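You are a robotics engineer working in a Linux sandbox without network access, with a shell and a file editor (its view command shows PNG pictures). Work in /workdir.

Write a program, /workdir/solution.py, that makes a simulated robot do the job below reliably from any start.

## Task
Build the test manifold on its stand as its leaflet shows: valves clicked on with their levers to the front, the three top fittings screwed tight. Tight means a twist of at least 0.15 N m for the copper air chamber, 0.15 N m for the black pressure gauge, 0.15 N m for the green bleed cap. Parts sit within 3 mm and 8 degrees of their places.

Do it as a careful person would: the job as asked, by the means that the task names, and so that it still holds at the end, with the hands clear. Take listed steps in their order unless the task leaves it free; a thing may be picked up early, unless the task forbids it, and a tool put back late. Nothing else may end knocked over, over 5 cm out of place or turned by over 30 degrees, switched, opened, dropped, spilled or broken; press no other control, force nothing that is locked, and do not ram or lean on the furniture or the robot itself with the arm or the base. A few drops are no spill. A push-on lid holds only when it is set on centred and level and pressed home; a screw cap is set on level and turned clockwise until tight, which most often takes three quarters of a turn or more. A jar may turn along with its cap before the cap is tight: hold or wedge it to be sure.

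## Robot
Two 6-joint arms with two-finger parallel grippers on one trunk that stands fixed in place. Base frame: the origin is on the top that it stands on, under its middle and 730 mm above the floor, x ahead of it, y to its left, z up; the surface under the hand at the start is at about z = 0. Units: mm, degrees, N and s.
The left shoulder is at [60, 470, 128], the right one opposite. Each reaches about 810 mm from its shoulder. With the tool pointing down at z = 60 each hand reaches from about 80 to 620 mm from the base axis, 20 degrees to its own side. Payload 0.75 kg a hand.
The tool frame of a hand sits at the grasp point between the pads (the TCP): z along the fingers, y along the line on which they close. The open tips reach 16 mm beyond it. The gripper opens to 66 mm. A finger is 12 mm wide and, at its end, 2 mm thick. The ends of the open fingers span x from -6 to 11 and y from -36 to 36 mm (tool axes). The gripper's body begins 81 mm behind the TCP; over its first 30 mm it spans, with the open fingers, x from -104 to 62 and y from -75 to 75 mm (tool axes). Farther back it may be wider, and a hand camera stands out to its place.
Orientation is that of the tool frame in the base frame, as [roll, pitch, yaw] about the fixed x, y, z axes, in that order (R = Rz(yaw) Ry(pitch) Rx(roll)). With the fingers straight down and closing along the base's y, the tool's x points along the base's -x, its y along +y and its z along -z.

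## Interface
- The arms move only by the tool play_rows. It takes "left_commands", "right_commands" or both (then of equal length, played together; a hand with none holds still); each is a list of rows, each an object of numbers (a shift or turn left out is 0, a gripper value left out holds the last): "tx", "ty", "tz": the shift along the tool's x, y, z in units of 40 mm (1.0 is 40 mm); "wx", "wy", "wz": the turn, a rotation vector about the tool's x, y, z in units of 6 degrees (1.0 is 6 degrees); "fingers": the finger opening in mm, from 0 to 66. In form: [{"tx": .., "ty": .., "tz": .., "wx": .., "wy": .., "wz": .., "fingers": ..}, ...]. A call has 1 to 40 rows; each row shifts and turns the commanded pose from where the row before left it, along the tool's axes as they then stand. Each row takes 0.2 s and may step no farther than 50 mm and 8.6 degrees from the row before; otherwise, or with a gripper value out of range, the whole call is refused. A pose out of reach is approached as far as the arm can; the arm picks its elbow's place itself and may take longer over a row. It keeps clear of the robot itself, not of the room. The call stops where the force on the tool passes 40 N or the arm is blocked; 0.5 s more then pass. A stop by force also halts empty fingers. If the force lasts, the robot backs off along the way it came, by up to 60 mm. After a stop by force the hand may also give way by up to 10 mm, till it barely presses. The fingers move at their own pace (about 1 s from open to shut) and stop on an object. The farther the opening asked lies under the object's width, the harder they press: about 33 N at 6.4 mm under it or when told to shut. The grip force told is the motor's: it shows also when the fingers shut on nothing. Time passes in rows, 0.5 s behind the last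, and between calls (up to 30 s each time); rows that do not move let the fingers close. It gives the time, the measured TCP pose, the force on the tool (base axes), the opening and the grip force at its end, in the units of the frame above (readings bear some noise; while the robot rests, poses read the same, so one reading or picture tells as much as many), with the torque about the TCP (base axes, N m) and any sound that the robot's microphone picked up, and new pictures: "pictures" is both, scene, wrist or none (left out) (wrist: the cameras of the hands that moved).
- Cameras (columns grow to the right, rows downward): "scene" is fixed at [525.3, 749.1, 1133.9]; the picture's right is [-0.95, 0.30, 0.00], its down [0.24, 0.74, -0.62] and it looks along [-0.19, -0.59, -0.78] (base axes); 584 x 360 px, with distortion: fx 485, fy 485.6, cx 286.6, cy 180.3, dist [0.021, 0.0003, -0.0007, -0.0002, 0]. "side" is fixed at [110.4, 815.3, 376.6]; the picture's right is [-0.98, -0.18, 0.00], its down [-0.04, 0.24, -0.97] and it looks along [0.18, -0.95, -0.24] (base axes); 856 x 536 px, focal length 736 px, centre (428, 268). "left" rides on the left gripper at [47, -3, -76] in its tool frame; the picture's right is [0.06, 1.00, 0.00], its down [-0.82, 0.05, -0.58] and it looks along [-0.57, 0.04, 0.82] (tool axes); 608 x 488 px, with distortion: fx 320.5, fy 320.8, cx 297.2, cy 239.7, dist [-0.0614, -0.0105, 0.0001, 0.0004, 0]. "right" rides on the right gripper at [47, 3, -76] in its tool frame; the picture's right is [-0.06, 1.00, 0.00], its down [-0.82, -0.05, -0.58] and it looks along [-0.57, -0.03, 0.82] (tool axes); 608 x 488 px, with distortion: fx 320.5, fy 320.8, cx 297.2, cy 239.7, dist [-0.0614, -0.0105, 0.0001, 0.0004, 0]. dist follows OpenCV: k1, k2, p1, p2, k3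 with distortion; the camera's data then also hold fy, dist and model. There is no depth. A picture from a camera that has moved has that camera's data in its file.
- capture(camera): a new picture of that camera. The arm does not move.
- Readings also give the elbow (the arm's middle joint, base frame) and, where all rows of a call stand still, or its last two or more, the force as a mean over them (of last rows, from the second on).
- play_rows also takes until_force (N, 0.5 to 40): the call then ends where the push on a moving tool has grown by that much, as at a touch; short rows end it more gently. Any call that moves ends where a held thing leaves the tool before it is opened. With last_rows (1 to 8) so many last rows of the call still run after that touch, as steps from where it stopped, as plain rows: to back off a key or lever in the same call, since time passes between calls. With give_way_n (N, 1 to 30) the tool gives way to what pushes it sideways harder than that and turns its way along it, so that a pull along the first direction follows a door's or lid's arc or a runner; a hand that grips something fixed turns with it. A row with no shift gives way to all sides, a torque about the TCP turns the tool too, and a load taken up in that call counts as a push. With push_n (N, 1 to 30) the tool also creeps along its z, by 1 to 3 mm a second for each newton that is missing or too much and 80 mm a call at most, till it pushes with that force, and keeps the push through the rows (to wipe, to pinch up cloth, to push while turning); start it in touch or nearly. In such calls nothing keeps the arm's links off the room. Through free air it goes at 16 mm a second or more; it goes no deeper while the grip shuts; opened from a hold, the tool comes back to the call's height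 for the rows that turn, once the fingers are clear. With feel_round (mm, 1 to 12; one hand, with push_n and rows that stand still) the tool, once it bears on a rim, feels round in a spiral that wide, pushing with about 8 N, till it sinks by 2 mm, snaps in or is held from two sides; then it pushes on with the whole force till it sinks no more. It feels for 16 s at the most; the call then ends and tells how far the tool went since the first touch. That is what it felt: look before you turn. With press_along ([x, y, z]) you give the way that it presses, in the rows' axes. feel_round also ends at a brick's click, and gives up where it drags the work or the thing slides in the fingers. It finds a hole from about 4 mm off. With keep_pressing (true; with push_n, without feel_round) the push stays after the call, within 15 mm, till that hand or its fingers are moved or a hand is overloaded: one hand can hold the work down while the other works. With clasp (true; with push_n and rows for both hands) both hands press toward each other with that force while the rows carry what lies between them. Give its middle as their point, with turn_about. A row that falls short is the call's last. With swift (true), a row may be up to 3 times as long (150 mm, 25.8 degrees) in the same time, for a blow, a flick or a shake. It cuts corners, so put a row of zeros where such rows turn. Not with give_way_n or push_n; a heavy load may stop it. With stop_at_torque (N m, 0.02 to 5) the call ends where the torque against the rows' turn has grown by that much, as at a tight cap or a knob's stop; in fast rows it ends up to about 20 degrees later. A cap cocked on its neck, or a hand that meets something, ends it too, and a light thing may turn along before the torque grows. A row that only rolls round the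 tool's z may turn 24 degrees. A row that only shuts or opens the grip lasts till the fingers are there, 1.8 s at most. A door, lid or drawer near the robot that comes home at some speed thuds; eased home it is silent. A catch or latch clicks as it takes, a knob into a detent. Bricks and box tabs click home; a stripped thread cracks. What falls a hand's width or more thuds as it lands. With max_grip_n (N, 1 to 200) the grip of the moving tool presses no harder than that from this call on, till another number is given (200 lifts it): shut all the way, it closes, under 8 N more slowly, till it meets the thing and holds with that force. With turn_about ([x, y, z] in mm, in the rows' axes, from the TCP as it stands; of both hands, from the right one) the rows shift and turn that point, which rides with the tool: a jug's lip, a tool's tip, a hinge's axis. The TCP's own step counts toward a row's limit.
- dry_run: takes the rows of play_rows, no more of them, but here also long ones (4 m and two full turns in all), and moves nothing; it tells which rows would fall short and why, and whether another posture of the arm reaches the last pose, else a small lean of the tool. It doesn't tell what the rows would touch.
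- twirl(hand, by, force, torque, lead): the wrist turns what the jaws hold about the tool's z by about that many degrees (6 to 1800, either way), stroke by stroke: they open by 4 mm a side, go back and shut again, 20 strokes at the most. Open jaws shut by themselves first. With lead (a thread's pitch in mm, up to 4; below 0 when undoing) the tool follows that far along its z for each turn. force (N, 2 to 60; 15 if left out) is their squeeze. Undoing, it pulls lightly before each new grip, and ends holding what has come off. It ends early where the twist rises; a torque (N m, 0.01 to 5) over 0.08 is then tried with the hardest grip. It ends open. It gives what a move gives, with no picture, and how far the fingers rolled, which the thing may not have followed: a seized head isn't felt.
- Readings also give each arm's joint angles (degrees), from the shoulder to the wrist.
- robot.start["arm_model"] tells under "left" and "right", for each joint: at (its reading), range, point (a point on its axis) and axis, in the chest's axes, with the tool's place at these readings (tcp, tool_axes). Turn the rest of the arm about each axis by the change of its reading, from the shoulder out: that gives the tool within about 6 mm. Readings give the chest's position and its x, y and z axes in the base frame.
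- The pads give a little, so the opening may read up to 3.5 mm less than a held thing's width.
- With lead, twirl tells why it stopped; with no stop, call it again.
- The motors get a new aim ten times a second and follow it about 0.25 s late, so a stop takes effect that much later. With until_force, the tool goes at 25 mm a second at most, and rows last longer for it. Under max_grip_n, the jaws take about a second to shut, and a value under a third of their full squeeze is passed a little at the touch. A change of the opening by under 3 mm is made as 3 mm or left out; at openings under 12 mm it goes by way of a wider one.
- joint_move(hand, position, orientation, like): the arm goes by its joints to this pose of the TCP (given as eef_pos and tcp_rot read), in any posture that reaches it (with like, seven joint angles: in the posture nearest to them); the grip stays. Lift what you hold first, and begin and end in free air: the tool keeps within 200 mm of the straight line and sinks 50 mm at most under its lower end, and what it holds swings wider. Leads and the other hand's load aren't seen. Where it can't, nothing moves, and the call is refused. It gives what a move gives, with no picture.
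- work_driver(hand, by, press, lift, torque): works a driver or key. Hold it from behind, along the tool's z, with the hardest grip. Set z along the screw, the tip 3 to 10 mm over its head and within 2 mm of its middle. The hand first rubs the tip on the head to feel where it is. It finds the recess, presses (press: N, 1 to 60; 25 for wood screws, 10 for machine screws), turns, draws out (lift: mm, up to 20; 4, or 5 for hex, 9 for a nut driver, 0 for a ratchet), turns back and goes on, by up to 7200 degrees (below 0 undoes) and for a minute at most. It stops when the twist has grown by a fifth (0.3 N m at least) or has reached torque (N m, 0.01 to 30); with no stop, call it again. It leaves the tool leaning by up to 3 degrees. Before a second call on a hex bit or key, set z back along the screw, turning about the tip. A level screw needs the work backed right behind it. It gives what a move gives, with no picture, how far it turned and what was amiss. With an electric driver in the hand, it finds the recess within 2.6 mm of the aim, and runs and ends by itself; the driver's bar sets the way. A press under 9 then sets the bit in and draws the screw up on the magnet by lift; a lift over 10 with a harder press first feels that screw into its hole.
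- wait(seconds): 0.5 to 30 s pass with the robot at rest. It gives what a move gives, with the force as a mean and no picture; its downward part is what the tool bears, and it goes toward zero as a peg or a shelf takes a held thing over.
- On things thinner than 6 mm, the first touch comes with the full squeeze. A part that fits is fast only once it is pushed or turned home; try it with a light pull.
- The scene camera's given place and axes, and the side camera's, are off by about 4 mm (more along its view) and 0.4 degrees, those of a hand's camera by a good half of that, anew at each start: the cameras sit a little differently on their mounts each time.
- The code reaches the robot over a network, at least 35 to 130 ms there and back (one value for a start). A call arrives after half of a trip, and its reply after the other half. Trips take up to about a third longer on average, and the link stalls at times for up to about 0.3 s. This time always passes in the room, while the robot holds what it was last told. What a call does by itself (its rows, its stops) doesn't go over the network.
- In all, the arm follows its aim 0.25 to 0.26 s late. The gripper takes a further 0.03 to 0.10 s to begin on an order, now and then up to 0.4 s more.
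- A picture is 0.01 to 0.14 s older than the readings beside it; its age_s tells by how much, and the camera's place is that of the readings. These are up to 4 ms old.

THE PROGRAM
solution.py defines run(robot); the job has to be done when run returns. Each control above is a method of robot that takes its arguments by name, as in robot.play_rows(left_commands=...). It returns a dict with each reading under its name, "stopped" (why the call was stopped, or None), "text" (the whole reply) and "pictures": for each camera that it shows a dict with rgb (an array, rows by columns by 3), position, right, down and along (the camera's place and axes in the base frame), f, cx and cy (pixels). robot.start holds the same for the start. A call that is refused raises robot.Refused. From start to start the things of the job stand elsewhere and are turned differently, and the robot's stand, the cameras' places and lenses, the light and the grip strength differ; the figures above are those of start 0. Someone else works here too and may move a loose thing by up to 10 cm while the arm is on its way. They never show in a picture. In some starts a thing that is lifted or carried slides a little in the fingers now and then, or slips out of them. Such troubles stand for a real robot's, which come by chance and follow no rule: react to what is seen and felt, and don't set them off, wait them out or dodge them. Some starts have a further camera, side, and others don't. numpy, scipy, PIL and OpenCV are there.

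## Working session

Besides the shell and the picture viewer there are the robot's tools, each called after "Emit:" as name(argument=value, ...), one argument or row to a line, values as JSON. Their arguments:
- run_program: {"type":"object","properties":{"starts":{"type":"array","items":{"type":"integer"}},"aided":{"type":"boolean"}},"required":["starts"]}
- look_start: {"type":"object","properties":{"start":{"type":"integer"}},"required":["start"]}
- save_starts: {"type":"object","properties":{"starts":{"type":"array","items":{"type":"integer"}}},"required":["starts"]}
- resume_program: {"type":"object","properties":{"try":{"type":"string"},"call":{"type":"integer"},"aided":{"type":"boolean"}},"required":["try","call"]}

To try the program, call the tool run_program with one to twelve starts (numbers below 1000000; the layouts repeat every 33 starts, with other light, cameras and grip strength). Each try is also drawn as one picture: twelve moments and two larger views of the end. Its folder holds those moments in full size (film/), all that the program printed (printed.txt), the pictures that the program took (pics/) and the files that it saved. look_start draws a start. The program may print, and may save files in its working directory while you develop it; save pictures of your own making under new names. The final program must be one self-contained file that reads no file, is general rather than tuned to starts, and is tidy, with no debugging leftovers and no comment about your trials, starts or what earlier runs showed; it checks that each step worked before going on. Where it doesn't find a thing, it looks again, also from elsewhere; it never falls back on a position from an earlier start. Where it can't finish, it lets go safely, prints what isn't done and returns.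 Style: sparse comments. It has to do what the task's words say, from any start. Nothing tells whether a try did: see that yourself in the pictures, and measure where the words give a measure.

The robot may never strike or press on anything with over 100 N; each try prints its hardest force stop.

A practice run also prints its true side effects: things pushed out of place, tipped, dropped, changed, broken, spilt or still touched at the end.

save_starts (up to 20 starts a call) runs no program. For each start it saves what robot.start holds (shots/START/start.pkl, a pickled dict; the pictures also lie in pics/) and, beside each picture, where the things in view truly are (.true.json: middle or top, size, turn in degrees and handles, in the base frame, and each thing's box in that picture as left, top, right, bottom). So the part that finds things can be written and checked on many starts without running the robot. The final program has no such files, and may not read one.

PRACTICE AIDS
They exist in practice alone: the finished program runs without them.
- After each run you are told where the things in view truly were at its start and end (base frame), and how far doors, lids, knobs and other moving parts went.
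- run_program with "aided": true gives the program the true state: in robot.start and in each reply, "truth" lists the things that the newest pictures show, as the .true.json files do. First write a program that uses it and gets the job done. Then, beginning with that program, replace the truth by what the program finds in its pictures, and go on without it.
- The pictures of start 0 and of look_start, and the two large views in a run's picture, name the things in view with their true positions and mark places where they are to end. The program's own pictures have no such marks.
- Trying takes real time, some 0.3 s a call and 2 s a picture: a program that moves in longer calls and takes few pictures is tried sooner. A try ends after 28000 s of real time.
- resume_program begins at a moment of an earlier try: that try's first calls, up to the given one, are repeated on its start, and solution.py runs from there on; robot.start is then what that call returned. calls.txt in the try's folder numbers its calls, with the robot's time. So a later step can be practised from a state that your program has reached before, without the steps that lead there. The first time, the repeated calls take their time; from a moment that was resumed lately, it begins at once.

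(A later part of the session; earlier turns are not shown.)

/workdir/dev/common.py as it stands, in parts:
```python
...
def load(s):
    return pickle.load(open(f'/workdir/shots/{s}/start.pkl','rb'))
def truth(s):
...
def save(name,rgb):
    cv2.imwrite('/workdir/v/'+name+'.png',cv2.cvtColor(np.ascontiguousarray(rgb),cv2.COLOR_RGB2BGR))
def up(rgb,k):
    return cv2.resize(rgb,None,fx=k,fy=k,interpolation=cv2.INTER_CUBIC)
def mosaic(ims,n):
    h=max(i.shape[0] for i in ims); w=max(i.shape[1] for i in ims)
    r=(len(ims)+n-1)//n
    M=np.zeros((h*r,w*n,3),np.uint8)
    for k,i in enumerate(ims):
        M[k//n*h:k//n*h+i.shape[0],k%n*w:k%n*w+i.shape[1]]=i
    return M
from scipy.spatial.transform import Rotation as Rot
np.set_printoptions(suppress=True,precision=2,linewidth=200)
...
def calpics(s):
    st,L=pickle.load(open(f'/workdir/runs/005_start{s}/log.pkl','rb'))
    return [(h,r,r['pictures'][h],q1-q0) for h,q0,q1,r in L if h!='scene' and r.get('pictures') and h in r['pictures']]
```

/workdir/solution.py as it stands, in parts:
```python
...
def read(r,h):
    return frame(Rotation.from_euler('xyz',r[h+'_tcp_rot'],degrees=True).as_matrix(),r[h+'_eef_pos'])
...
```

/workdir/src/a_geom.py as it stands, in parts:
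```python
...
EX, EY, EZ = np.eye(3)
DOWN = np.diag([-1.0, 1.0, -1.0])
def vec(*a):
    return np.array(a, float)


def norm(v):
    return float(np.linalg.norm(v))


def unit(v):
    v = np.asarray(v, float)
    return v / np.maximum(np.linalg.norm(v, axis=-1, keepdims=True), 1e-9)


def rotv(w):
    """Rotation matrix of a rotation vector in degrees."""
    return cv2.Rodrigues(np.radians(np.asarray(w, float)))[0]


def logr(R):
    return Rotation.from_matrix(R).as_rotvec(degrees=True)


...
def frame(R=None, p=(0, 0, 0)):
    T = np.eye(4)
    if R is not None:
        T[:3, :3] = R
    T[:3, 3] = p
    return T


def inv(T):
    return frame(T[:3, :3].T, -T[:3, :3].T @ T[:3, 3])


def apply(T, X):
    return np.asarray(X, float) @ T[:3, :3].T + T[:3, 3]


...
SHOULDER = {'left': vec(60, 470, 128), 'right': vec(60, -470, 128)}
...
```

View /workdir/v/a.png

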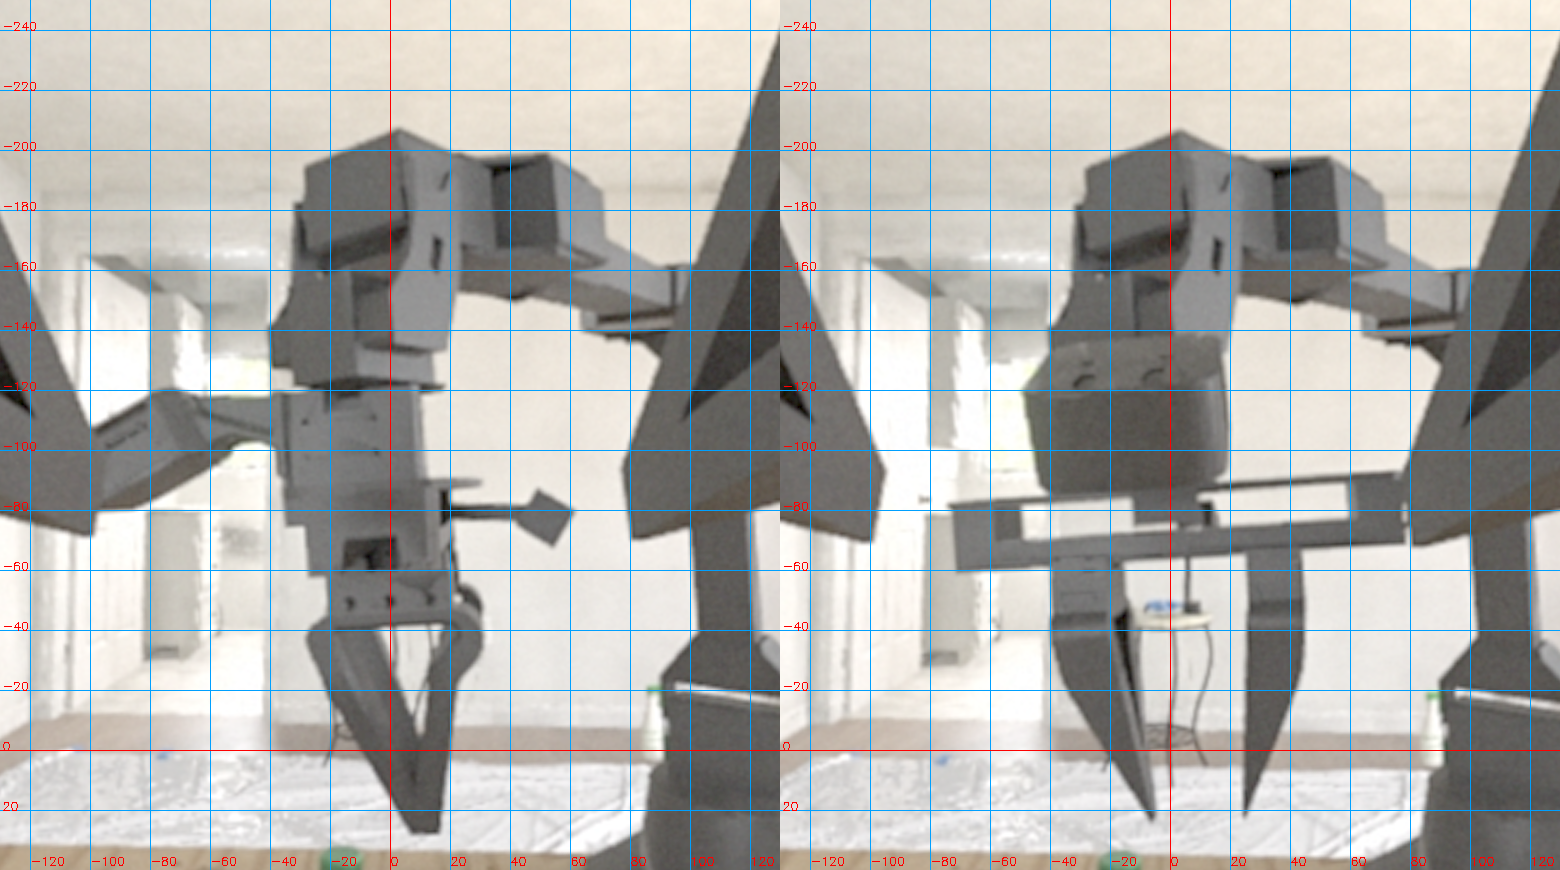

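```bash
cd /workdir
cat > src/b_shapes.py <<'E'
# ---------------------------------------------------------------- shapes

PAINTS = ['wood', 'brass', 'copper', 'red', 'yellow', 'blue', 'green', 'dark', 'white', 'steel']
WOOD, BRASS, COPPER, RED, YELLOW, BLUE, GREEN, DARK, WHITE, STEEL = range(10)
HOLE, OPEN, HIDDEN = 10, 11, 12


def corners(x, y, z):
    return np.array(list(itertools.product(x, y, z)), float)


class Shape:
    """A union of cone frustums and convex blocks, which can be ray-cast and outlined."""

    def __init__(self):
        self.rounds, self.blocks = [], []

    def lathe(self, profile, paint, at=(0, 0, 0), axis=EZ):
        group = len(self.rounds)
        for k, ((z0, r0), (z1, r1)) in enumerate(zip(profile, profile[1:])):
            self.rounds.append((np.add(at, z0 * axis), axis, z1 - z0, r0, r1, paint, group,
                                k == 0, k == len(profile) - 2))
        return self

    def rod(self, z0, z1, r, paint, at=(0, 0, 0), axis=EZ):
        return self.lathe([(z0, r), (z1, r)], paint, at, axis)

    def disc(self, z, r, paint, at=(0, 0, 0), axis=EZ):
        return self.rod(z - 0.03, z + 0.03, r, paint, at, axis)

    def block(self, points, paint):
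        self.blocks.append((np.asarray(points, float), paint))
        return self

    def done(self):
        cols = [np.array(c) for c in zip(*self.rounds)] if self.rounds else [np.zeros(0)] * 7
        self.at, self.axis, self.h, self.r0, self.r1, self.paint, self.group = cols[:7]
        self.planes, self.creases, rims, cloud = [], [], [], []
        for at, axis, h, r0, r1, paint, _, first, last in self.rounds:
            u = unit(np.cross(axis, EX if abs(axis[0]) < 0.9 else EY))
            for z, r, sharp in ((0, r0, first and h > 0.1), (h, r1, last)):
                a = np.linspace(0, 2 * np.pi, 16 if r < 6.9 else 28 if r < 19 else 48, endpoint=False)
                out = np.outer(np.cos(a), u) + np.outer(np.sin(a), np.cross(axis, u))
                cloud.append(at + z * axis + r * out[::2])
                if h > 0.1 or sharp:
                    rims.append((at + z * axis + r * out, np.cross(axis, out) * r * a[1]))
        for points, paint in self.blocks:
            hull = ConvexHull(points)
            eq = hull.equations
            self.planes.append((eq[np.unique(eq.round(3), axis=0, return_index=True)[1]], paint))
            cloud.append(points)
            edges = {tuple(sorted(np.delete(tri, k))) for i, tri in enumerate(hull.simplices)
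                     for k, j in enumerate(hull.neighbors[i]) if eq[i, :3] @ eq[j, :3] < 0.9999}
            for i, j in sorted(edges):
                n = min(40, max(2, int(norm(points[j] - points[i]) / 3 + 0.37)))
                step = (points[j] - points[i]) / n
                rims.append((points[i] + np.outer(np.arange(n) + 0.5, step), np.tile(step, (n, 1))))
        self.rim_points = np.concatenate([r[0] for r in rims])
        self.rim_steps = np.concatenate([r[1] for r in rims])
        self.cloud = np.concatenate(cloud)
        self.middle = (self.cloud.min(0) + self.cloud.max(0)) / 2
        self.radius = np.linalg.norm(self.cloud - self.middle, axis=1).max() + 1
        counts = np.where(self.h > 1, np.maximum(1, (self.h / 3 + 0.37).astype(int)), 0)
        self.flank = np.repeat(np.arange(len(counts)), counts)
        self.flank_count = counts[self.flank]
        self.flank_at = np.concatenate([(np.arange(n) + 0.5) / n for n in counts if n] or [[]])
        return self

    def outline(self, eye):
        """Points on all edges and on the round flanks' silhouettes, with their spacing vectors."""
        if not len(self.flank):
            return self.rim_points, self.rim_steps
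        d = eye - self.at
        along = (d * self.axis).sum(1)
        across = d - along[:, None] * self.axis
        u = unit(across)
        far = np.maximum(np.linalg.norm(across, axis=1), 1e-6)
        c = np.clip((self.r0 + (self.r1 - self.r0) * along / self.h) / far, -1, 1)[:, None]
        points, steps, k = [self.rim_points], [self.rim_steps], self.flank
        for sign in (-1, 1):
            out = c * u + sign * np.sqrt(1 - c * c) * np.cross(self.axis, u)
            run = self.h[:, None] * self.axis + (self.r1 - self.r0)[:, None] * out
            points.append((self.at + self.r0[:, None] * out)[k] + self.flank_at[:, None] * run[k])
            steps.append(run[k] / self.flank_count[:, None])
        return np.concatenate(points), np.concatenate(steps)

    def cast(self, eye, rays):
        """Range, paint and face number of what each unit ray meets first."""
        n = len(rays)
        best, paint, face = np.full(n, np.inf), np.full(n, OPEN), np.full(n, -1)
        with np.errstate(divide='ignore', invalid='ignore'):
            if self.rounds:
                d = eye - self.at
                oz, dz, k = (d * self.axis).sum(1), rays @ self.axis.T, (self.r1 - self.r0) / self.h
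                r = self.r0 + k * oz
                a = 1 - dz * dz
                b = rays @ d.T - oz * dz
                c = (d * d).sum(1) - oz * oz
                A, B = a - (k * dz) ** 2, b - r * k * dz
                side = (-B - np.sqrt(B * B - A * (c - r * r))) / A
                z = oz + side * dz
                side = np.where((z >= 0) & (z <= self.h) & (side > 0), side, np.inf)
                end = (np.where(oz < 0, 0, self.h) - oz) / dz
                inside = a * end * end + 2 * b * end + c <= np.where(oz < 0, self.r0, self.r1) ** 2
                end = np.where(inside & (end > 0) & ((oz < 0) | (oz > self.h)), end, np.inf)
                both = np.hstack([side, end])
                first = both.argmin(1)
                best = both[np.arange(n), first]
                met = np.isfinite(best)
                paint[met] = np.tile(self.paint, 2)[first[met]]
                face[met] = np.r_[self.group, self.group + 50][first[met]]
            for k, (planes, colour) in enumerate(self.planes):
                rate = rays @ planes[:, :3].T
                t = -(planes[:, :3] @ eye + planes[:, 3]) / rate
                enter = np.where(rate < 0, t, -np.inf)
                t0 = enter.max(1)
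                met = (t0 > 0) & (t0 <= np.where(rate > 0, t, np.inf).min(1)) & (t0 < best)
                best[met], paint[met], face[met] = t0[met], colour, 100 + 30 * k + enter.argmax(1)[met]
        return best, paint, face

E
sed -i 's/^from scipy.spatial.transform import Rotation/from scipy.spatial import ConvexHull\nfrom scipy.spatial.transform import Rotation/' src/a_geom.py
cat > src/d_photo.py <<'E'
# ---------------------------------------------------------------- pictures

class Photo:
    """A picture with its lens, its camera's pose and the paint odds of its pixels."""

    def __init__(self, shot, pose=None, level=None):
        self.rgb = np.asarray(shot['rgb'], np.float32)
        self.size = vec(*self.rgb.shape[1::-1])
        self.f = vec(shot['f'], shot.get('fy', shot['f']))
        self.centre = vec(shot['cx'], shot['cy'])
        self.dist = np.asarray(shot.get('dist', np.zeros(5)), float)
        axes = np.linalg.svd(np.array([shot['right'], shot['down'], shot['along']], float).T)
        self.told = frame(axes[0] @ axes[2], shot['position'])
        self.pose = self.told if pose is None else pose
        self.soft = cv2.GaussianBlur(self.rgb, (0, 0), 0.7)
        self.wood = wood_tone(self.soft, level)

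    def to_pixels(self, P):
        xy = P[..., :2] / np.maximum(P[..., 2:], 1.0)
        r2 = np.minimum((xy * xy).sum(-1, keepdims=True), 2.5)
        return xy * (1 + self.dist[0] * r2 + self.dist[1] * r2 * r2) * self.f + self.centre

    def project(self, X):
        return self.to_pixels(apply(inv(self.pose), X))

    def to_rays(self, uv):
        bent = (np.asarray(uv, float) - self.centre) / self.f
        xy = bent
        for _ in range(7):
            r2 = np.minimum((xy * xy).sum(-1, keepdims=True), 2.5)
            xy = bent / (1 + self.dist[0] * r2 + self.dist[1] * r2 * r2)
        return unit(np.concatenate([xy, np.ones_like(xy[..., :1])], -1))

    def on_plane(self, uv, z):
        d = self.to_rays(uv) @ self.pose[:3, :3].T
        return self.pose[:3, 3] + d * (z - self.pose[2, 3]) / np.minimum(d[..., 2:], -1e-3)

    def within(self, uv, margin=2):
        return ((uv > margin) & (uv < self.size - 1 - margin)).all(-1)

    def colours(self, uv):
        uv = uv.astype(np.float32)
        return cv2.remap(self.soft, uv[..., 0], uv[..., 1], cv2.INTER_LINEAR, borderMode=cv2.BORDER_REPLICATE)

    def cells(self, rgb):
        return tone_cell(tone(rgb) - self.wood)

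    def cast(self, scene, rays, skip=None):
        """As Shape.cast, over (shape, pose) pairs and in camera axes; also gives the pair's index."""
        n = len(rays)
        best, paint, face, owner = np.full(n, np.inf), np.full(n, OPEN), np.full(n, -1), np.full(n, -1)
        for k, (shape, T) in enumerate(scene):
            view = inv(T) @ self.pose
            to = apply(inv(view), shape.middle)
            near = np.flatnonzero((rays @ to) * np.abs(rays @ to) > to @ to - shape.radius ** 2) \
                if norm(to) > shape.radius else np.arange(n)
            if len(near) and k != skip:
                t, p, f = shape.cast(view[:3, 3], rays[near] @ view[:3, :3].T)
                met = t < best[near]
                i = near[met]
                best[i], paint[i], face[i], owner[i] = t[met], p[met], f[met] + 1000 * k, k
        return best, paint, face, owner

    def contour(self, scene, k):
        """The visible edge points of scene[k], with their normals and the paints on both sides."""
        shape, T = scene[k]
        M = inv(self.pose) @ T
        X, steps = shape.outline(inv(M)[:3, 3])
        P = apply(M, X)
        uv = self.to_pixels(P)
        run = self.to_pixels(P + 0.01 * steps @ M[:3, :3].T) - uv
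        i = np.flatnonzero((P[:, 2] > 25) & self.within(uv, 3) & (np.abs(run).sum(1) > 0.002))
        far = np.linalg.norm(P[i], axis=1)
        i = i[self.cast(scene, P[i] / far[:, None])[0] > far - 0.4]
        normal = unit(run[i])[:, ::-1] * [1, -1]
        reach, paint, face, owner = (a.reshape(2, -1) for a in self.cast(
            scene, self.to_rays(np.concatenate([uv[i] - 0.9 * normal, uv[i] + 0.9 * normal]))))
        behind = reach > np.linalg.norm(P[i], axis=1) + 3
        paint = np.where((paint == HIDDEN) & behind, OPEN, paint)
        own = (owner == k).any(0) & (face[0] != face[1]) & (paint != HIDDEN).all(0)
        i = i[own]
        return {'index': i, 'X': X[i], 'uv': uv[i], 'normal': normal[own], 'paint': paint[:, own],
                'weight': np.minimum(1.0, np.linalg.norm(run[i], axis=1) * 100 / 4)}

    def match(self, c, reach):
        """Finds each contour point's edge along its normal: adds 'offset' (pixels) and 'trust'."""
        n, half = len(c['uv']), int(reach) + 4
        if not n:
            return dict(c, offset=np.zeros(0), trust=np.zeros(0))
        t, rows = np.arange(-half, half + 1), np.arange(n)
        line = c['uv'][:, None] + t[None, :, None] * c['normal'][:, None]
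        along = 0.8 * c['normal'][:, None, ::-1] * [1, -1]
        rgb = (self.colours(line + along) + self.colours(line - along)) / 2
        cell = self.cells(rgb)
        pa, pb = (ODDS[cell, p[:, None]] for p in c['paint'])
        pa, pb = (np.where(p[:, None] == OPEN, 1 - y, x) for p, x, y in zip(c['paint'], (pa, pb), (pb, pa)))

        def mean3(x, start):
            return sum(x[:, start + j:len(t) - 7 + start + j] for j in range(3)) / 3

        step = np.maximum(mean3(pa, 0) + mean3(pa, 1) - 2 * mean3(pa, 4), 0) / 2 * 0.5 \
            + np.maximum(mean3(pb, 4) + mean3(pb, 5) - 2 * mean3(pb, 1), 0) / 2 * 0.5
        flat = np.log(rgb + 12)
        slope = np.diff(flat, axis=1)
        grey = slope.mean(2, keepdims=True)
        sharp = np.sqrt((grey[..., 0] ** 2 + 4 * ((slope - grey) ** 2).sum(2)))[:, 3:-3]
        plain = (c['paint'][0] == c['paint'][1]) | (c['paint'] == HOLE).any(0)
        step = np.where(plain[:, None], 0.35, step)
        mid = t[3:-4] + 0.5
        score = step * sharp / (sharp + 0.1) * np.exp(-0.35 * (mid / reach) ** 2)
        best = score.argmax(1) + 3
        jump = rgb[rows, best + 3] + rgb[rows, best + 2] - rgb[rows, best - 1] - rgb[rows, best - 2]
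        rate = (np.diff(rgb, axis=1) * unit(jump)[:, None]).sum(2)
        peak = best - 1 + np.stack([rate[rows, best + j] for j in (-1, 0, 1)]).argmax(0)
        low, top, high = (rate[rows, peak + j] for j in (-1, 0, 1))
        fine = np.clip(0.5 * (high - low) / np.maximum(2 * top - low - high, 1e-3), -0.5, 0.5)
        trust = np.clip((score.max(1) - 0.1) / 0.3, 0, 1) * np.where(plain, 1.0 * (reach < 4.5), 1.0)
        return dict(c, offset=t[peak] + 0.5 + fine, trust=trust, plain=plain)

    def gradient(self, X, normal):
        """Pixels moved along each normal per mm that the points X move."""
        P = apply(inv(self.pose), X)
        uv = self.to_pixels(P)
        g = [((self.to_pixels(P + 0.05 * e) - uv) * normal).sum(1) / 0.05 for e in np.eye(3)]
        return np.stack(g, 1) @ self.pose[:3, :3].T, uv

E
cat > src/c_paint.py <<'E'
# ---------------------------------------------------------------- paints

WOOD_TONE = vec(0.21, -0.35, 4.6)
TONE_LOW, TONE_STEP, TONE_CELLS = vec(-1.5, -1.7, -3.0), vec(0.04, 0.04, 0.25), (76, 76, 18)
# paint, share, mean and spread of (log r/g, log b/g, log g) against the bare top, and the r-b correlation
TONES = [
    (WOOD, 6, 0.0, 0.0, -0.1, 0.05, 0.07, 0.45, -0.6),
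    (WOOD, 1, 0.08, -0.1, -0.6, 0.06, 0.08, 0.5, -0.6),
    (BRASS, 1, 0.13, -0.6, -0.1, 0.08, 0.22, 0.6, -0.7),
    (COPPER, 1, 0.45, -0.4, -0.3, 0.15, 0.22, 0.6, -0.75),
    (RED, 1, 0.9, 0.15, -0.8, 0.2, 0.12, 0.5, -0.3),
    (YELLOW, 1, -0.02, -0.9, 0.5, 0.04, 0.25, 0.4, -0.3),
    (BLUE, 1, -0.8, 0.8, -0.2, 0.2, 0.1, 0.5, -0.7),
    (GREEN, 1, -0.8, -0.15, -0.1, 0.2, 0.12, 0.5, 0.5),
    (DARK, 2, -0.18, 0.3, -0.9, 0.06, 0.08, 0.55, -0.6),
    (WHITE, 2, -0.16, 0.28, 0.6, 0.05, 0.07, 0.3, -0.6),
    (STEEL, 1, -0.33, 0.43, -0.35, 0.05, 0.06, 0.4, -0.6),
]


def tone(rgb):
    g = np.log(rgb + 4)
    return np.stack([g[..., 0] - g[..., 1], g[..., 2] - g[..., 1], g[..., 1]], -1)


def tone_cell(t):
    i = np.clip((t - TONE_LOW) / TONE_STEP, 0, np.subtract(TONE_CELLS, 1)).astype(np.int32)
    return (i[..., 0] * TONE_CELLS[1] + i[..., 1]) * TONE_CELLS[2] + i[..., 2]


def wood_tone(rgb, start=None):
    """The tone of the bare top in a picture, as the mode next to the expected one."""
    t = tone(rgb[::6, ::6]).reshape(-1, 3)
    first = mode = WOOD_TONE if start is None else start
    for width in (0.1, 0.07, 0.05, 0.05):
        w = np.exp(-0.5 * (((t - mode) / [width, 1.3 * width, 12 * width]) ** 2).sum(1))
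        mode = (w @ t + 30 * first) / (w.sum() + 30)
    return mode


def paint_odds():
    t = TONE_LOW + (np.indices(TONE_CELLS).reshape(3, -1).T + 0.5) * TONE_STEP
    odds = np.zeros((len(t), HIDDEN + 1), np.float32)
    for paint, share, *row in TONES:
        d, rho = (t - row[:3]) / row[3:6], row[6]
        m = (d[:, 0] ** 2 - 2 * rho * d[:, 0] * d[:, 1] + d[:, 1] ** 2) / (1 - rho * rho) + d[:, 2] ** 2
        odds[:, paint] += share * (1 + m / 8) ** -5.5 / (np.prod(row[3:6]) * math.sqrt(1 - rho * rho))
    return odds / (odds.sum(1, keepdims=True) + 0.02)


ODDS = paint_odds()

E
cat > dev/lib.py <<'E'
import glob as _g
from common import *
for _f in sorted(_g.glob('/workdir/src/[a-y]_*.py')): exec(compile(open(_f).read(),_f,'exec'))
PAL=np.array([(120,90,60),(200,160,0),(255,110,30),(255,0,0),(255,255,0),(0,60,255),(0,200,0),(0,0,0),(255,255,255),(90,140,170),(255,0,255),(128,128,128),(60,0,60)],np.float32)
def classes(ph): return (ODDS[ph.cells(ph.soft)]@PAL).astype(np.uint8)
def readT(r,h): return frame(Rot.from_euler('xyz',r[h+'_tcp_rot'],degrees=True).as_matrix(),r[h+'_eef_pos'])
def overlay(ph,scene,k=2,ks=None,reach=3,gain=None):
    im=up(np.clip(ph.rgb*(gain or 125/np.exp(ph.wood[2])),0,255).astype(np.uint8),k)
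    for i in (range(len(scene)) if ks is None else ks):
        c=ph.match(ph.contour(scene,i),reach)
        for u,o,t in zip(c['uv'],c['offset'],c['trust']):
            cv2.circle(im,tuple(int(x) for x in((u+.5)*k-.5)*16),14,(0,255,0) if t>.3 and abs(o)<1.2 else (255,0,255) if t>.3 else (0,255,255),-1,cv2.LINE_AA,4)
    return im
E
cd dev; python3 -c "
from lib import *
ims=[]
for s,k in ((10,14),(23,35),(28,3)):
    ph=Photo(calpics(s)[k][2]);ims+=[ph.rgb.astype(np.uint8),classes(ph)];print(ph.wood)
save('a',mosaic(ims[::2]+ims[1::2],3))
"
```

```text
[ 0.19 -0.34  4.22]
[ 0.19 -0.3   4.57]
[ 0.2  -0.31  4.72]
```

View /workdir/v/a.png

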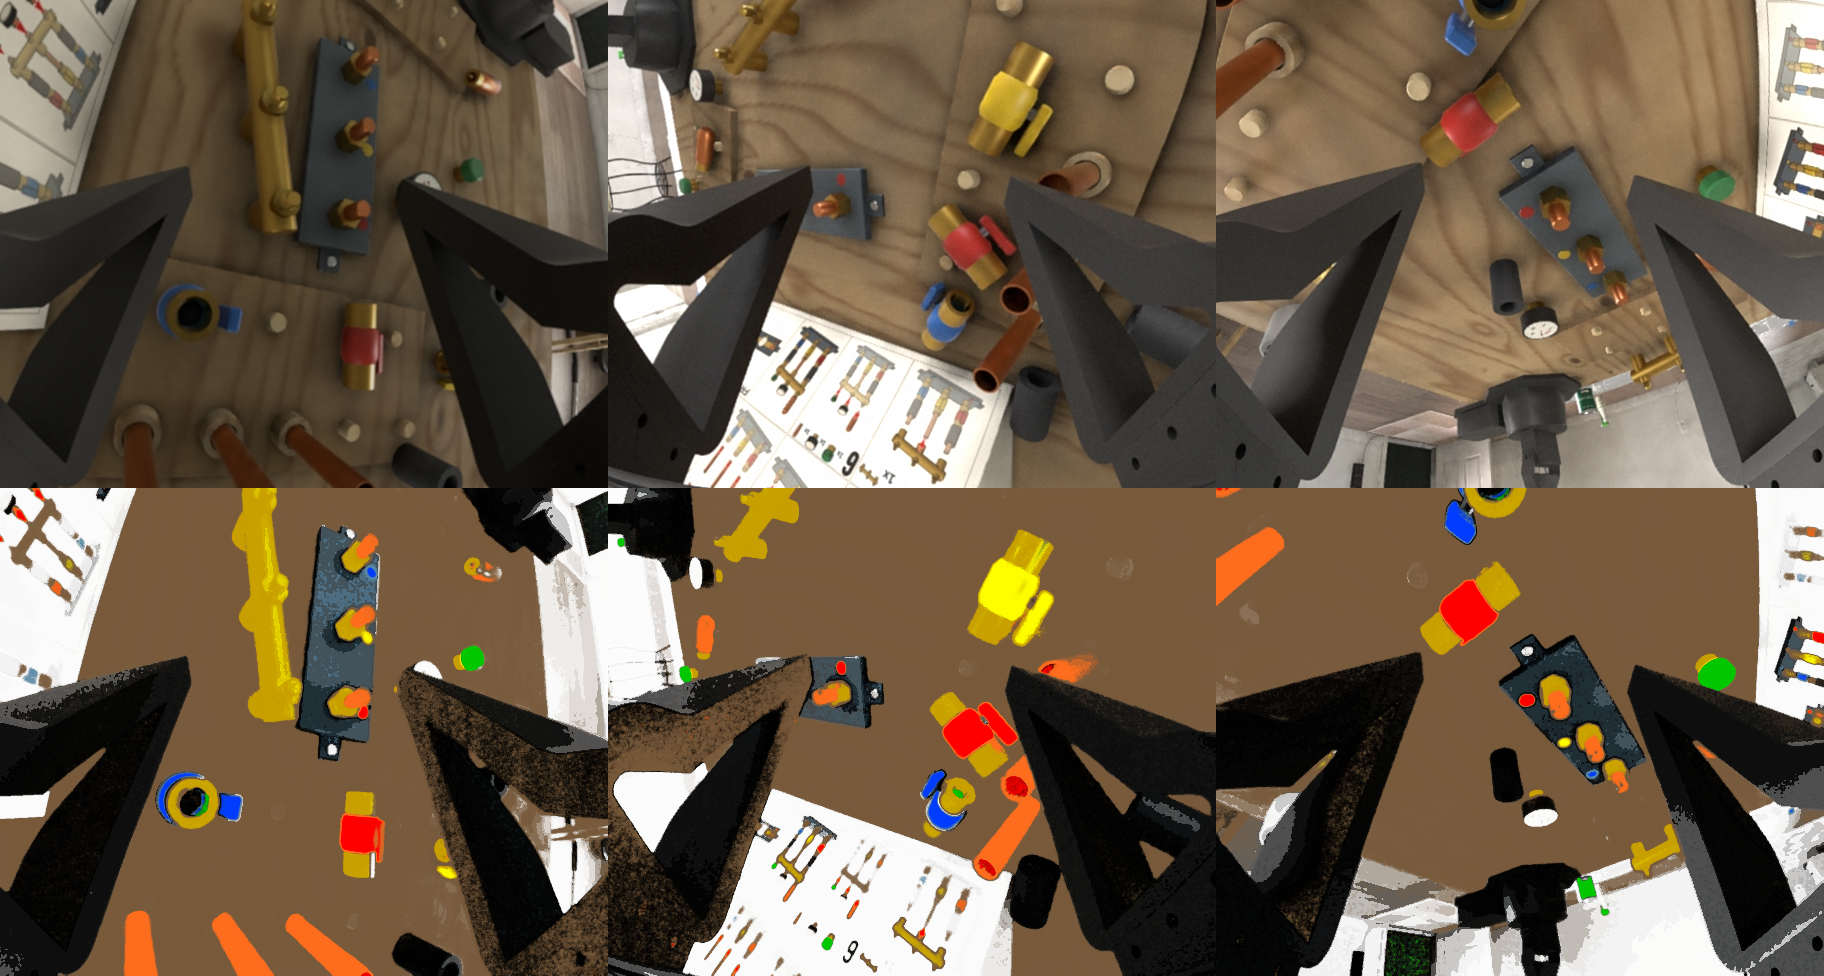

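```bash
cd /workdir/dev; cat > fing.py <<'E'
from lib import *
from scipy.optimize import least_squares
st,L=pickle.load(open('../runs/007_start23/log.pkl','rb'))
R={g:r for h,g,_,r in L if h=='both'}
# hand-picked points on the left camera's pictures: (side, gap, u, v)
PTS={'tip front out':[(-1,66,201,166),(-1,30,256.5,169.5),(-1,0,304,172),(1,66,403,177),(1,30,349,174)],
'tip back':[(-1,66,205,190),(-1,30,256,194),(1,66,397,201),(1,30,346,197)],
'back strut end':[(-1,66,113,435),(-1,30,197,446),(1,66,472,447),(1,30,398,452)],
'bump top in':[(-1,66,35,214),(-1,30,160,222),(-1,0,280,226),(1,66,575,243),(1,30,490,237),(1,0,362,231)],
'bump out':[(-1,30,22,209),(-1,0,140,217),(1,0,505,231)],
'bump out2':[(-1,0,95,285),(1,0,538,295)],
'base corner':[(-1,0,40,437),(1,0,587,445)],
'base in':[(-1,0,272,332),(1,0,372,335),(-1,30,142,327),(1,30,512,340)]}
ph=Photo(R[66]['pictures']['left']);M=inv(readT(R[66],'left'))@ph.told;print(M)
for n,P in PTS.items():
    def res(x): return np.concatenate([ph.to_pixels(apply(inv(M),[x[0],s*(x[1]+g/2),x[2]]))-(u,v) for s,g,u,v in P])
    r=least_squares(res,[5,5,-20.]);print(n,r.x,r.fun.round(0))
E
python3 fing.py
```

```text
[[  0.06  -0.82  -0.57  47.66]
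 [  1.     0.05   0.03  -2.61]
 [  0.    -0.57   0.82 -75.  ]
 [  0.     0.     0.     1.  ]]
tip front out [ 8.64 -1.38 17.09] [-6. -0. -2. -1. -1. -0. -3.  0. -6. -0.]
tip back [-1.24 -0.48 20.43] [-6.  0. -3. -1. -4. -0. -6.  1.]
back strut end [-23.89   5.3  -47.43] [ -8.   2.  -6.  -2.  -4.   1. -11.  -2.]
bump top in [ 25.07   5.55 -40.04] [-15.   0. -10.  -2. -15.  -0.   2.  -1. -30.  -1. -12.  -1.]
bump out [ 27.05  22.18 -41.93] [ -8.  -0. -13.  -3. -21.   1.]
bump out2 [ 32.99  15.04 -59.88] [ 0. -4. -0.  4.]
base corner [ 30.13  14.76 -68.66] [-0.  0. -0. -0.]
base in [ 22.05   4.35 -54.57] [ -7.   0. -20.   1. -28.  -3. -17.  -1.]
```

```bash
cd /workdir/dev; cat > calib.py <<'E'
from lib import *
def calib(views,make,dims,dsig,cams,csig,bodies,bsig,reaches,verbose=True,freeze=0):
    """views: list of (photo, cam index, [(shape name, body index or None, local T, fit?)]); cams: list of 4x4; bodies list of 4x4"""
    names=[k for k in dims if dsig.get(k,0)>0];nd=len(names);d0=dict(dims);dims=dict(dims)
    c0=[c.copy() for c in cams];b0=[b.copy() for b in bodies];cams=list(cams);bodies=list(bodies)
    N=nd+6*len(cams)+6*len(bodies)
    for it,reach in enumerate(reaches):
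        S=make(dims);dS=[make({**dims,k:dims[k]+.01}) for k in names] if it>=freeze else []
        H=np.zeros((N,N));g=np.zeros(N);E=[];stat=[]
        for ph,ci,items in views:
            ph.pose=cams[ci]
            scene=[(S[n],(bodies[b] if b is not None else np.eye(4))@T) for n,b,T,_ in items]
            good=0;tot=0
            for k,(n,b,_,fit) in enumerate(items):
                if not fit: continue
                c=ph.match(ph.contour(scene,k),reach)
                if len(c['X'])<3: continue
                T=scene[k][1];X=apply(T,c['X']);G,uv=ph.gradient(X,c['normal']);r=c['offset']
                J=np.zeros((len(X),N));eye=(inv(T)@ph.pose)[:3,3];base=S[n].outline(eye)[0]
                for j,s in enumerate(dS):
                    o=s[n].outline(eye)[0]
                    if len(o)==len(base): J[:,j]=(((o-base)[c['index']]@T[:3,:3].T)*G).sum(1)/.01
                a=nd+6*ci;J[:,a:a+3]=-G;J[:,a+3:a+6]=-np.cross(X-ph.pose[:3,3],G)*np.pi/180
                if b is not None:
                    a=nd+6*len(cams)+6*b;J[:,a:a+3]=G;J[:,a+3:a+6]=np.cross(X-bodies[b][:3,3],G)*np.pi/180
                sc=max(.8,reach/2.5);w=c['weight']*c['trust']/(1+(r/sc)**2)**2/sc**2*np.where(c['plain'],.3,1)
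                nz=np.flatnonzero(np.abs(J).sum(0));Jn=J[:,nz]
                H[np.ix_(nz,nz)]+=Jn.T@(Jn*w[:,None]);g[nz]+=Jn.T@(w*r)
                m=~c['plain'];good+=((np.abs(r)<1.2)&(c['trust']>.3))[m].sum();tot+=m.sum();E+=list(r[c['trust']>.5])
            stat.append((good,tot))
        sig=np.r_[[dsig[k] for k in names],np.tile(csig,len(cams)),np.ravel(bsig) if len(bodies) else []]
        dev=np.r_[[dims[k]-d0[k] for k in names],np.ravel([np.r_[a[:3,3]-b[:3,3],logr(a[:3,:3]@b[:3,:3].T)] for a,b in zip(cams+bodies,c0+b0)])]
        C=np.linalg.inv(H+np.diag(1/sig**2));x=C@(g-dev/sig**2)
        for j,k in enumerate(names): dims[k]+=x[j]
        al=cams+bodies
        for j in range(len(al)):
            d=x[nd+6*j:nd+6*j+6];al[j]=frame(rotv(d[3:])@al[j][:3,:3],al[j][:3,3]+d[:3])
        cams=al[:len(cams)];bodies=al[len(cams):]
        if verbose: print(it,reach,'med',np.median(np.abs(E)).round(2),'inl',round(sum(s[0] for s in stat)/sum(s[1] for s in stat),3))
    for ph,ci,_ in views: ph.pose=cams[ci]
    if nd: print(' '.join('%s=%.1f(%.1f)'%(k,dims[k],C[j,j]**.5) for j,k in enumerate(names)))
    return dims,cams,bodies,stat,np.sqrt(np.diag(C))[nd:].reshape(-1,6)
E
cat > fing2.py <<'E'
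from calib import *
def make(d):
    P=np.array([[d['xf'],0,d['zf']],[d['xf'],d['t'],d['zf']],[d['xb'],0,d['zb']],[d['xb'],d['t'],d['zb']],[d['x1']+1,4,-33],[d['x1'],d['y1'],-30],[d['x2'],d['y2'],-47],[-24,22,-40]])
    o={}
    for s in (1,-1):
        o['f%d'%s]=Shape().block(P*[1,s,1],DARK).done()
        o['b%d'%s]=Shape().rod(3,26,15,HIDDEN,(20,0,-53),s*EY).block(corners((-25,24),(3*s,26*s),(-75,-46)),HIDDEN).done()
    return o
dims=dict(xf=8.6,zf=16,t=2,xb=-1,zb=16,x1=19,y1=21,x2=-24,y2=5)
dsig=dict(xf=2,zf=.3,t=1,xb=2,zb=.3,x1=3,y1=3,x2=3,y2=2)
views=[];cams=[];who=[]
def items(g): return [(n+str(s),None,frame(None,(0,s*g/2,0)),n=='f') for s in(1,-1) for n in 'fb']
st,L=pickle.load(open('../runs/007_start23/log.pkl','rb'))
for s in range(40):
    st=load(s)
    for h in SHOULDER:
        ph=Photo(st['pictures'][h]);M=inv(readT(st,h))@ph.told;cams.append(M);who.append((s,h));views.append((ph,len(cams)-1,items(st[h+'_finger_gap'])))
        if s==23:
            for hh,g,_,r in L:
                if hh=='both' and g>10: views+=[(Photo(r['pictures'][h]),len(cams)-1,items(r[h+'_finger_gap']))]*3
d,c,_,stat,sd=calib(views,make,dims,dsig,cams,[2,2,2,.25,.25,.25],[],[],[14,14,10,8,6,4,3,3,3],freeze=2)
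for h in SHOULDER:
    A=np.array([np.r_[a[:3,3],logr(a[:3,:3])] for a,w in zip(cams,who) if w[1]==h]);B=np.array([np.r_[a[:3,3],logr(a[:3,:3])] for a,w in zip(c,who) if w[1]==h])
    print(h,'told',A.mean(0),A.std(0),'\n fit',B.mean(0),B.std(0),'diff sd',(B-A).std(0))
print(sd[:3])
S=make(d)
save('a',mosaic([overlay(v[0],[(S[n],T) for n,_,T,_ in v[2]],1,[0,2]) for v in [views[i] for i in (0,7,46,47,53,56)]],3))
E
time python3 fing2.py
```

```text
0 14 med 3.95 inl 0.144
1 14 med 1.52 inl 0.382
2 10 med 1.22 inl 0.45
3 8 med 0.32 inl 0.829
4 6 med 0.21 inl 0.86
5 4 med 0.17 inl 0.868
6 3 med 0.14 inl 0.868
7 3 med 0.12 inl 0.869
8 3 med 0.12 inl 0.869
xf=8.4(0.2) zf=16.1(0.1) t=2.2(0.1) xb=-1.5(0.2) zb=16.3(0.1) x1=17.5(0.2) y1=22.4(0.1) x2=-24.4(0.3) y2=6.3(0.1)
left told [ 47.05  -2.85 -74.9  -28.08 -26.44  83.63] [0.44 0.49 0.2  0.06 0.06 0.06] 
 fit [ 47.13  -2.86 -76.58 -28.19 -26.35  83.64] [1.53 1.34 2.35 0.09 0.12 0.1 ] diff sd [1.67 1.45 2.36 0.1  0.13 0.11]
right told [ 47.01   2.74 -76.48 -26.88 -28.52  90.22] [0.77 0.62 0.19 0.06 0.06 0.05] 
 fit [ 46.95   2.83 -75.33 -26.84 -28.56  90.27] [2.04 1.12 1.77 0.1  0.1  0.14] diff sd [2.18 1.19 1.78 0.09 0.11 0.13]
[[0.28 0.3  0.28 0.14 0.16 0.13]
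 [0.32 0.36 0.41 0.18 0.19 0.13]
 [0.28 0.29 0.29 0.14 0.15 0.11]]
real	0m4.955s
user	0m5.286s
sys	0m0.780s
```

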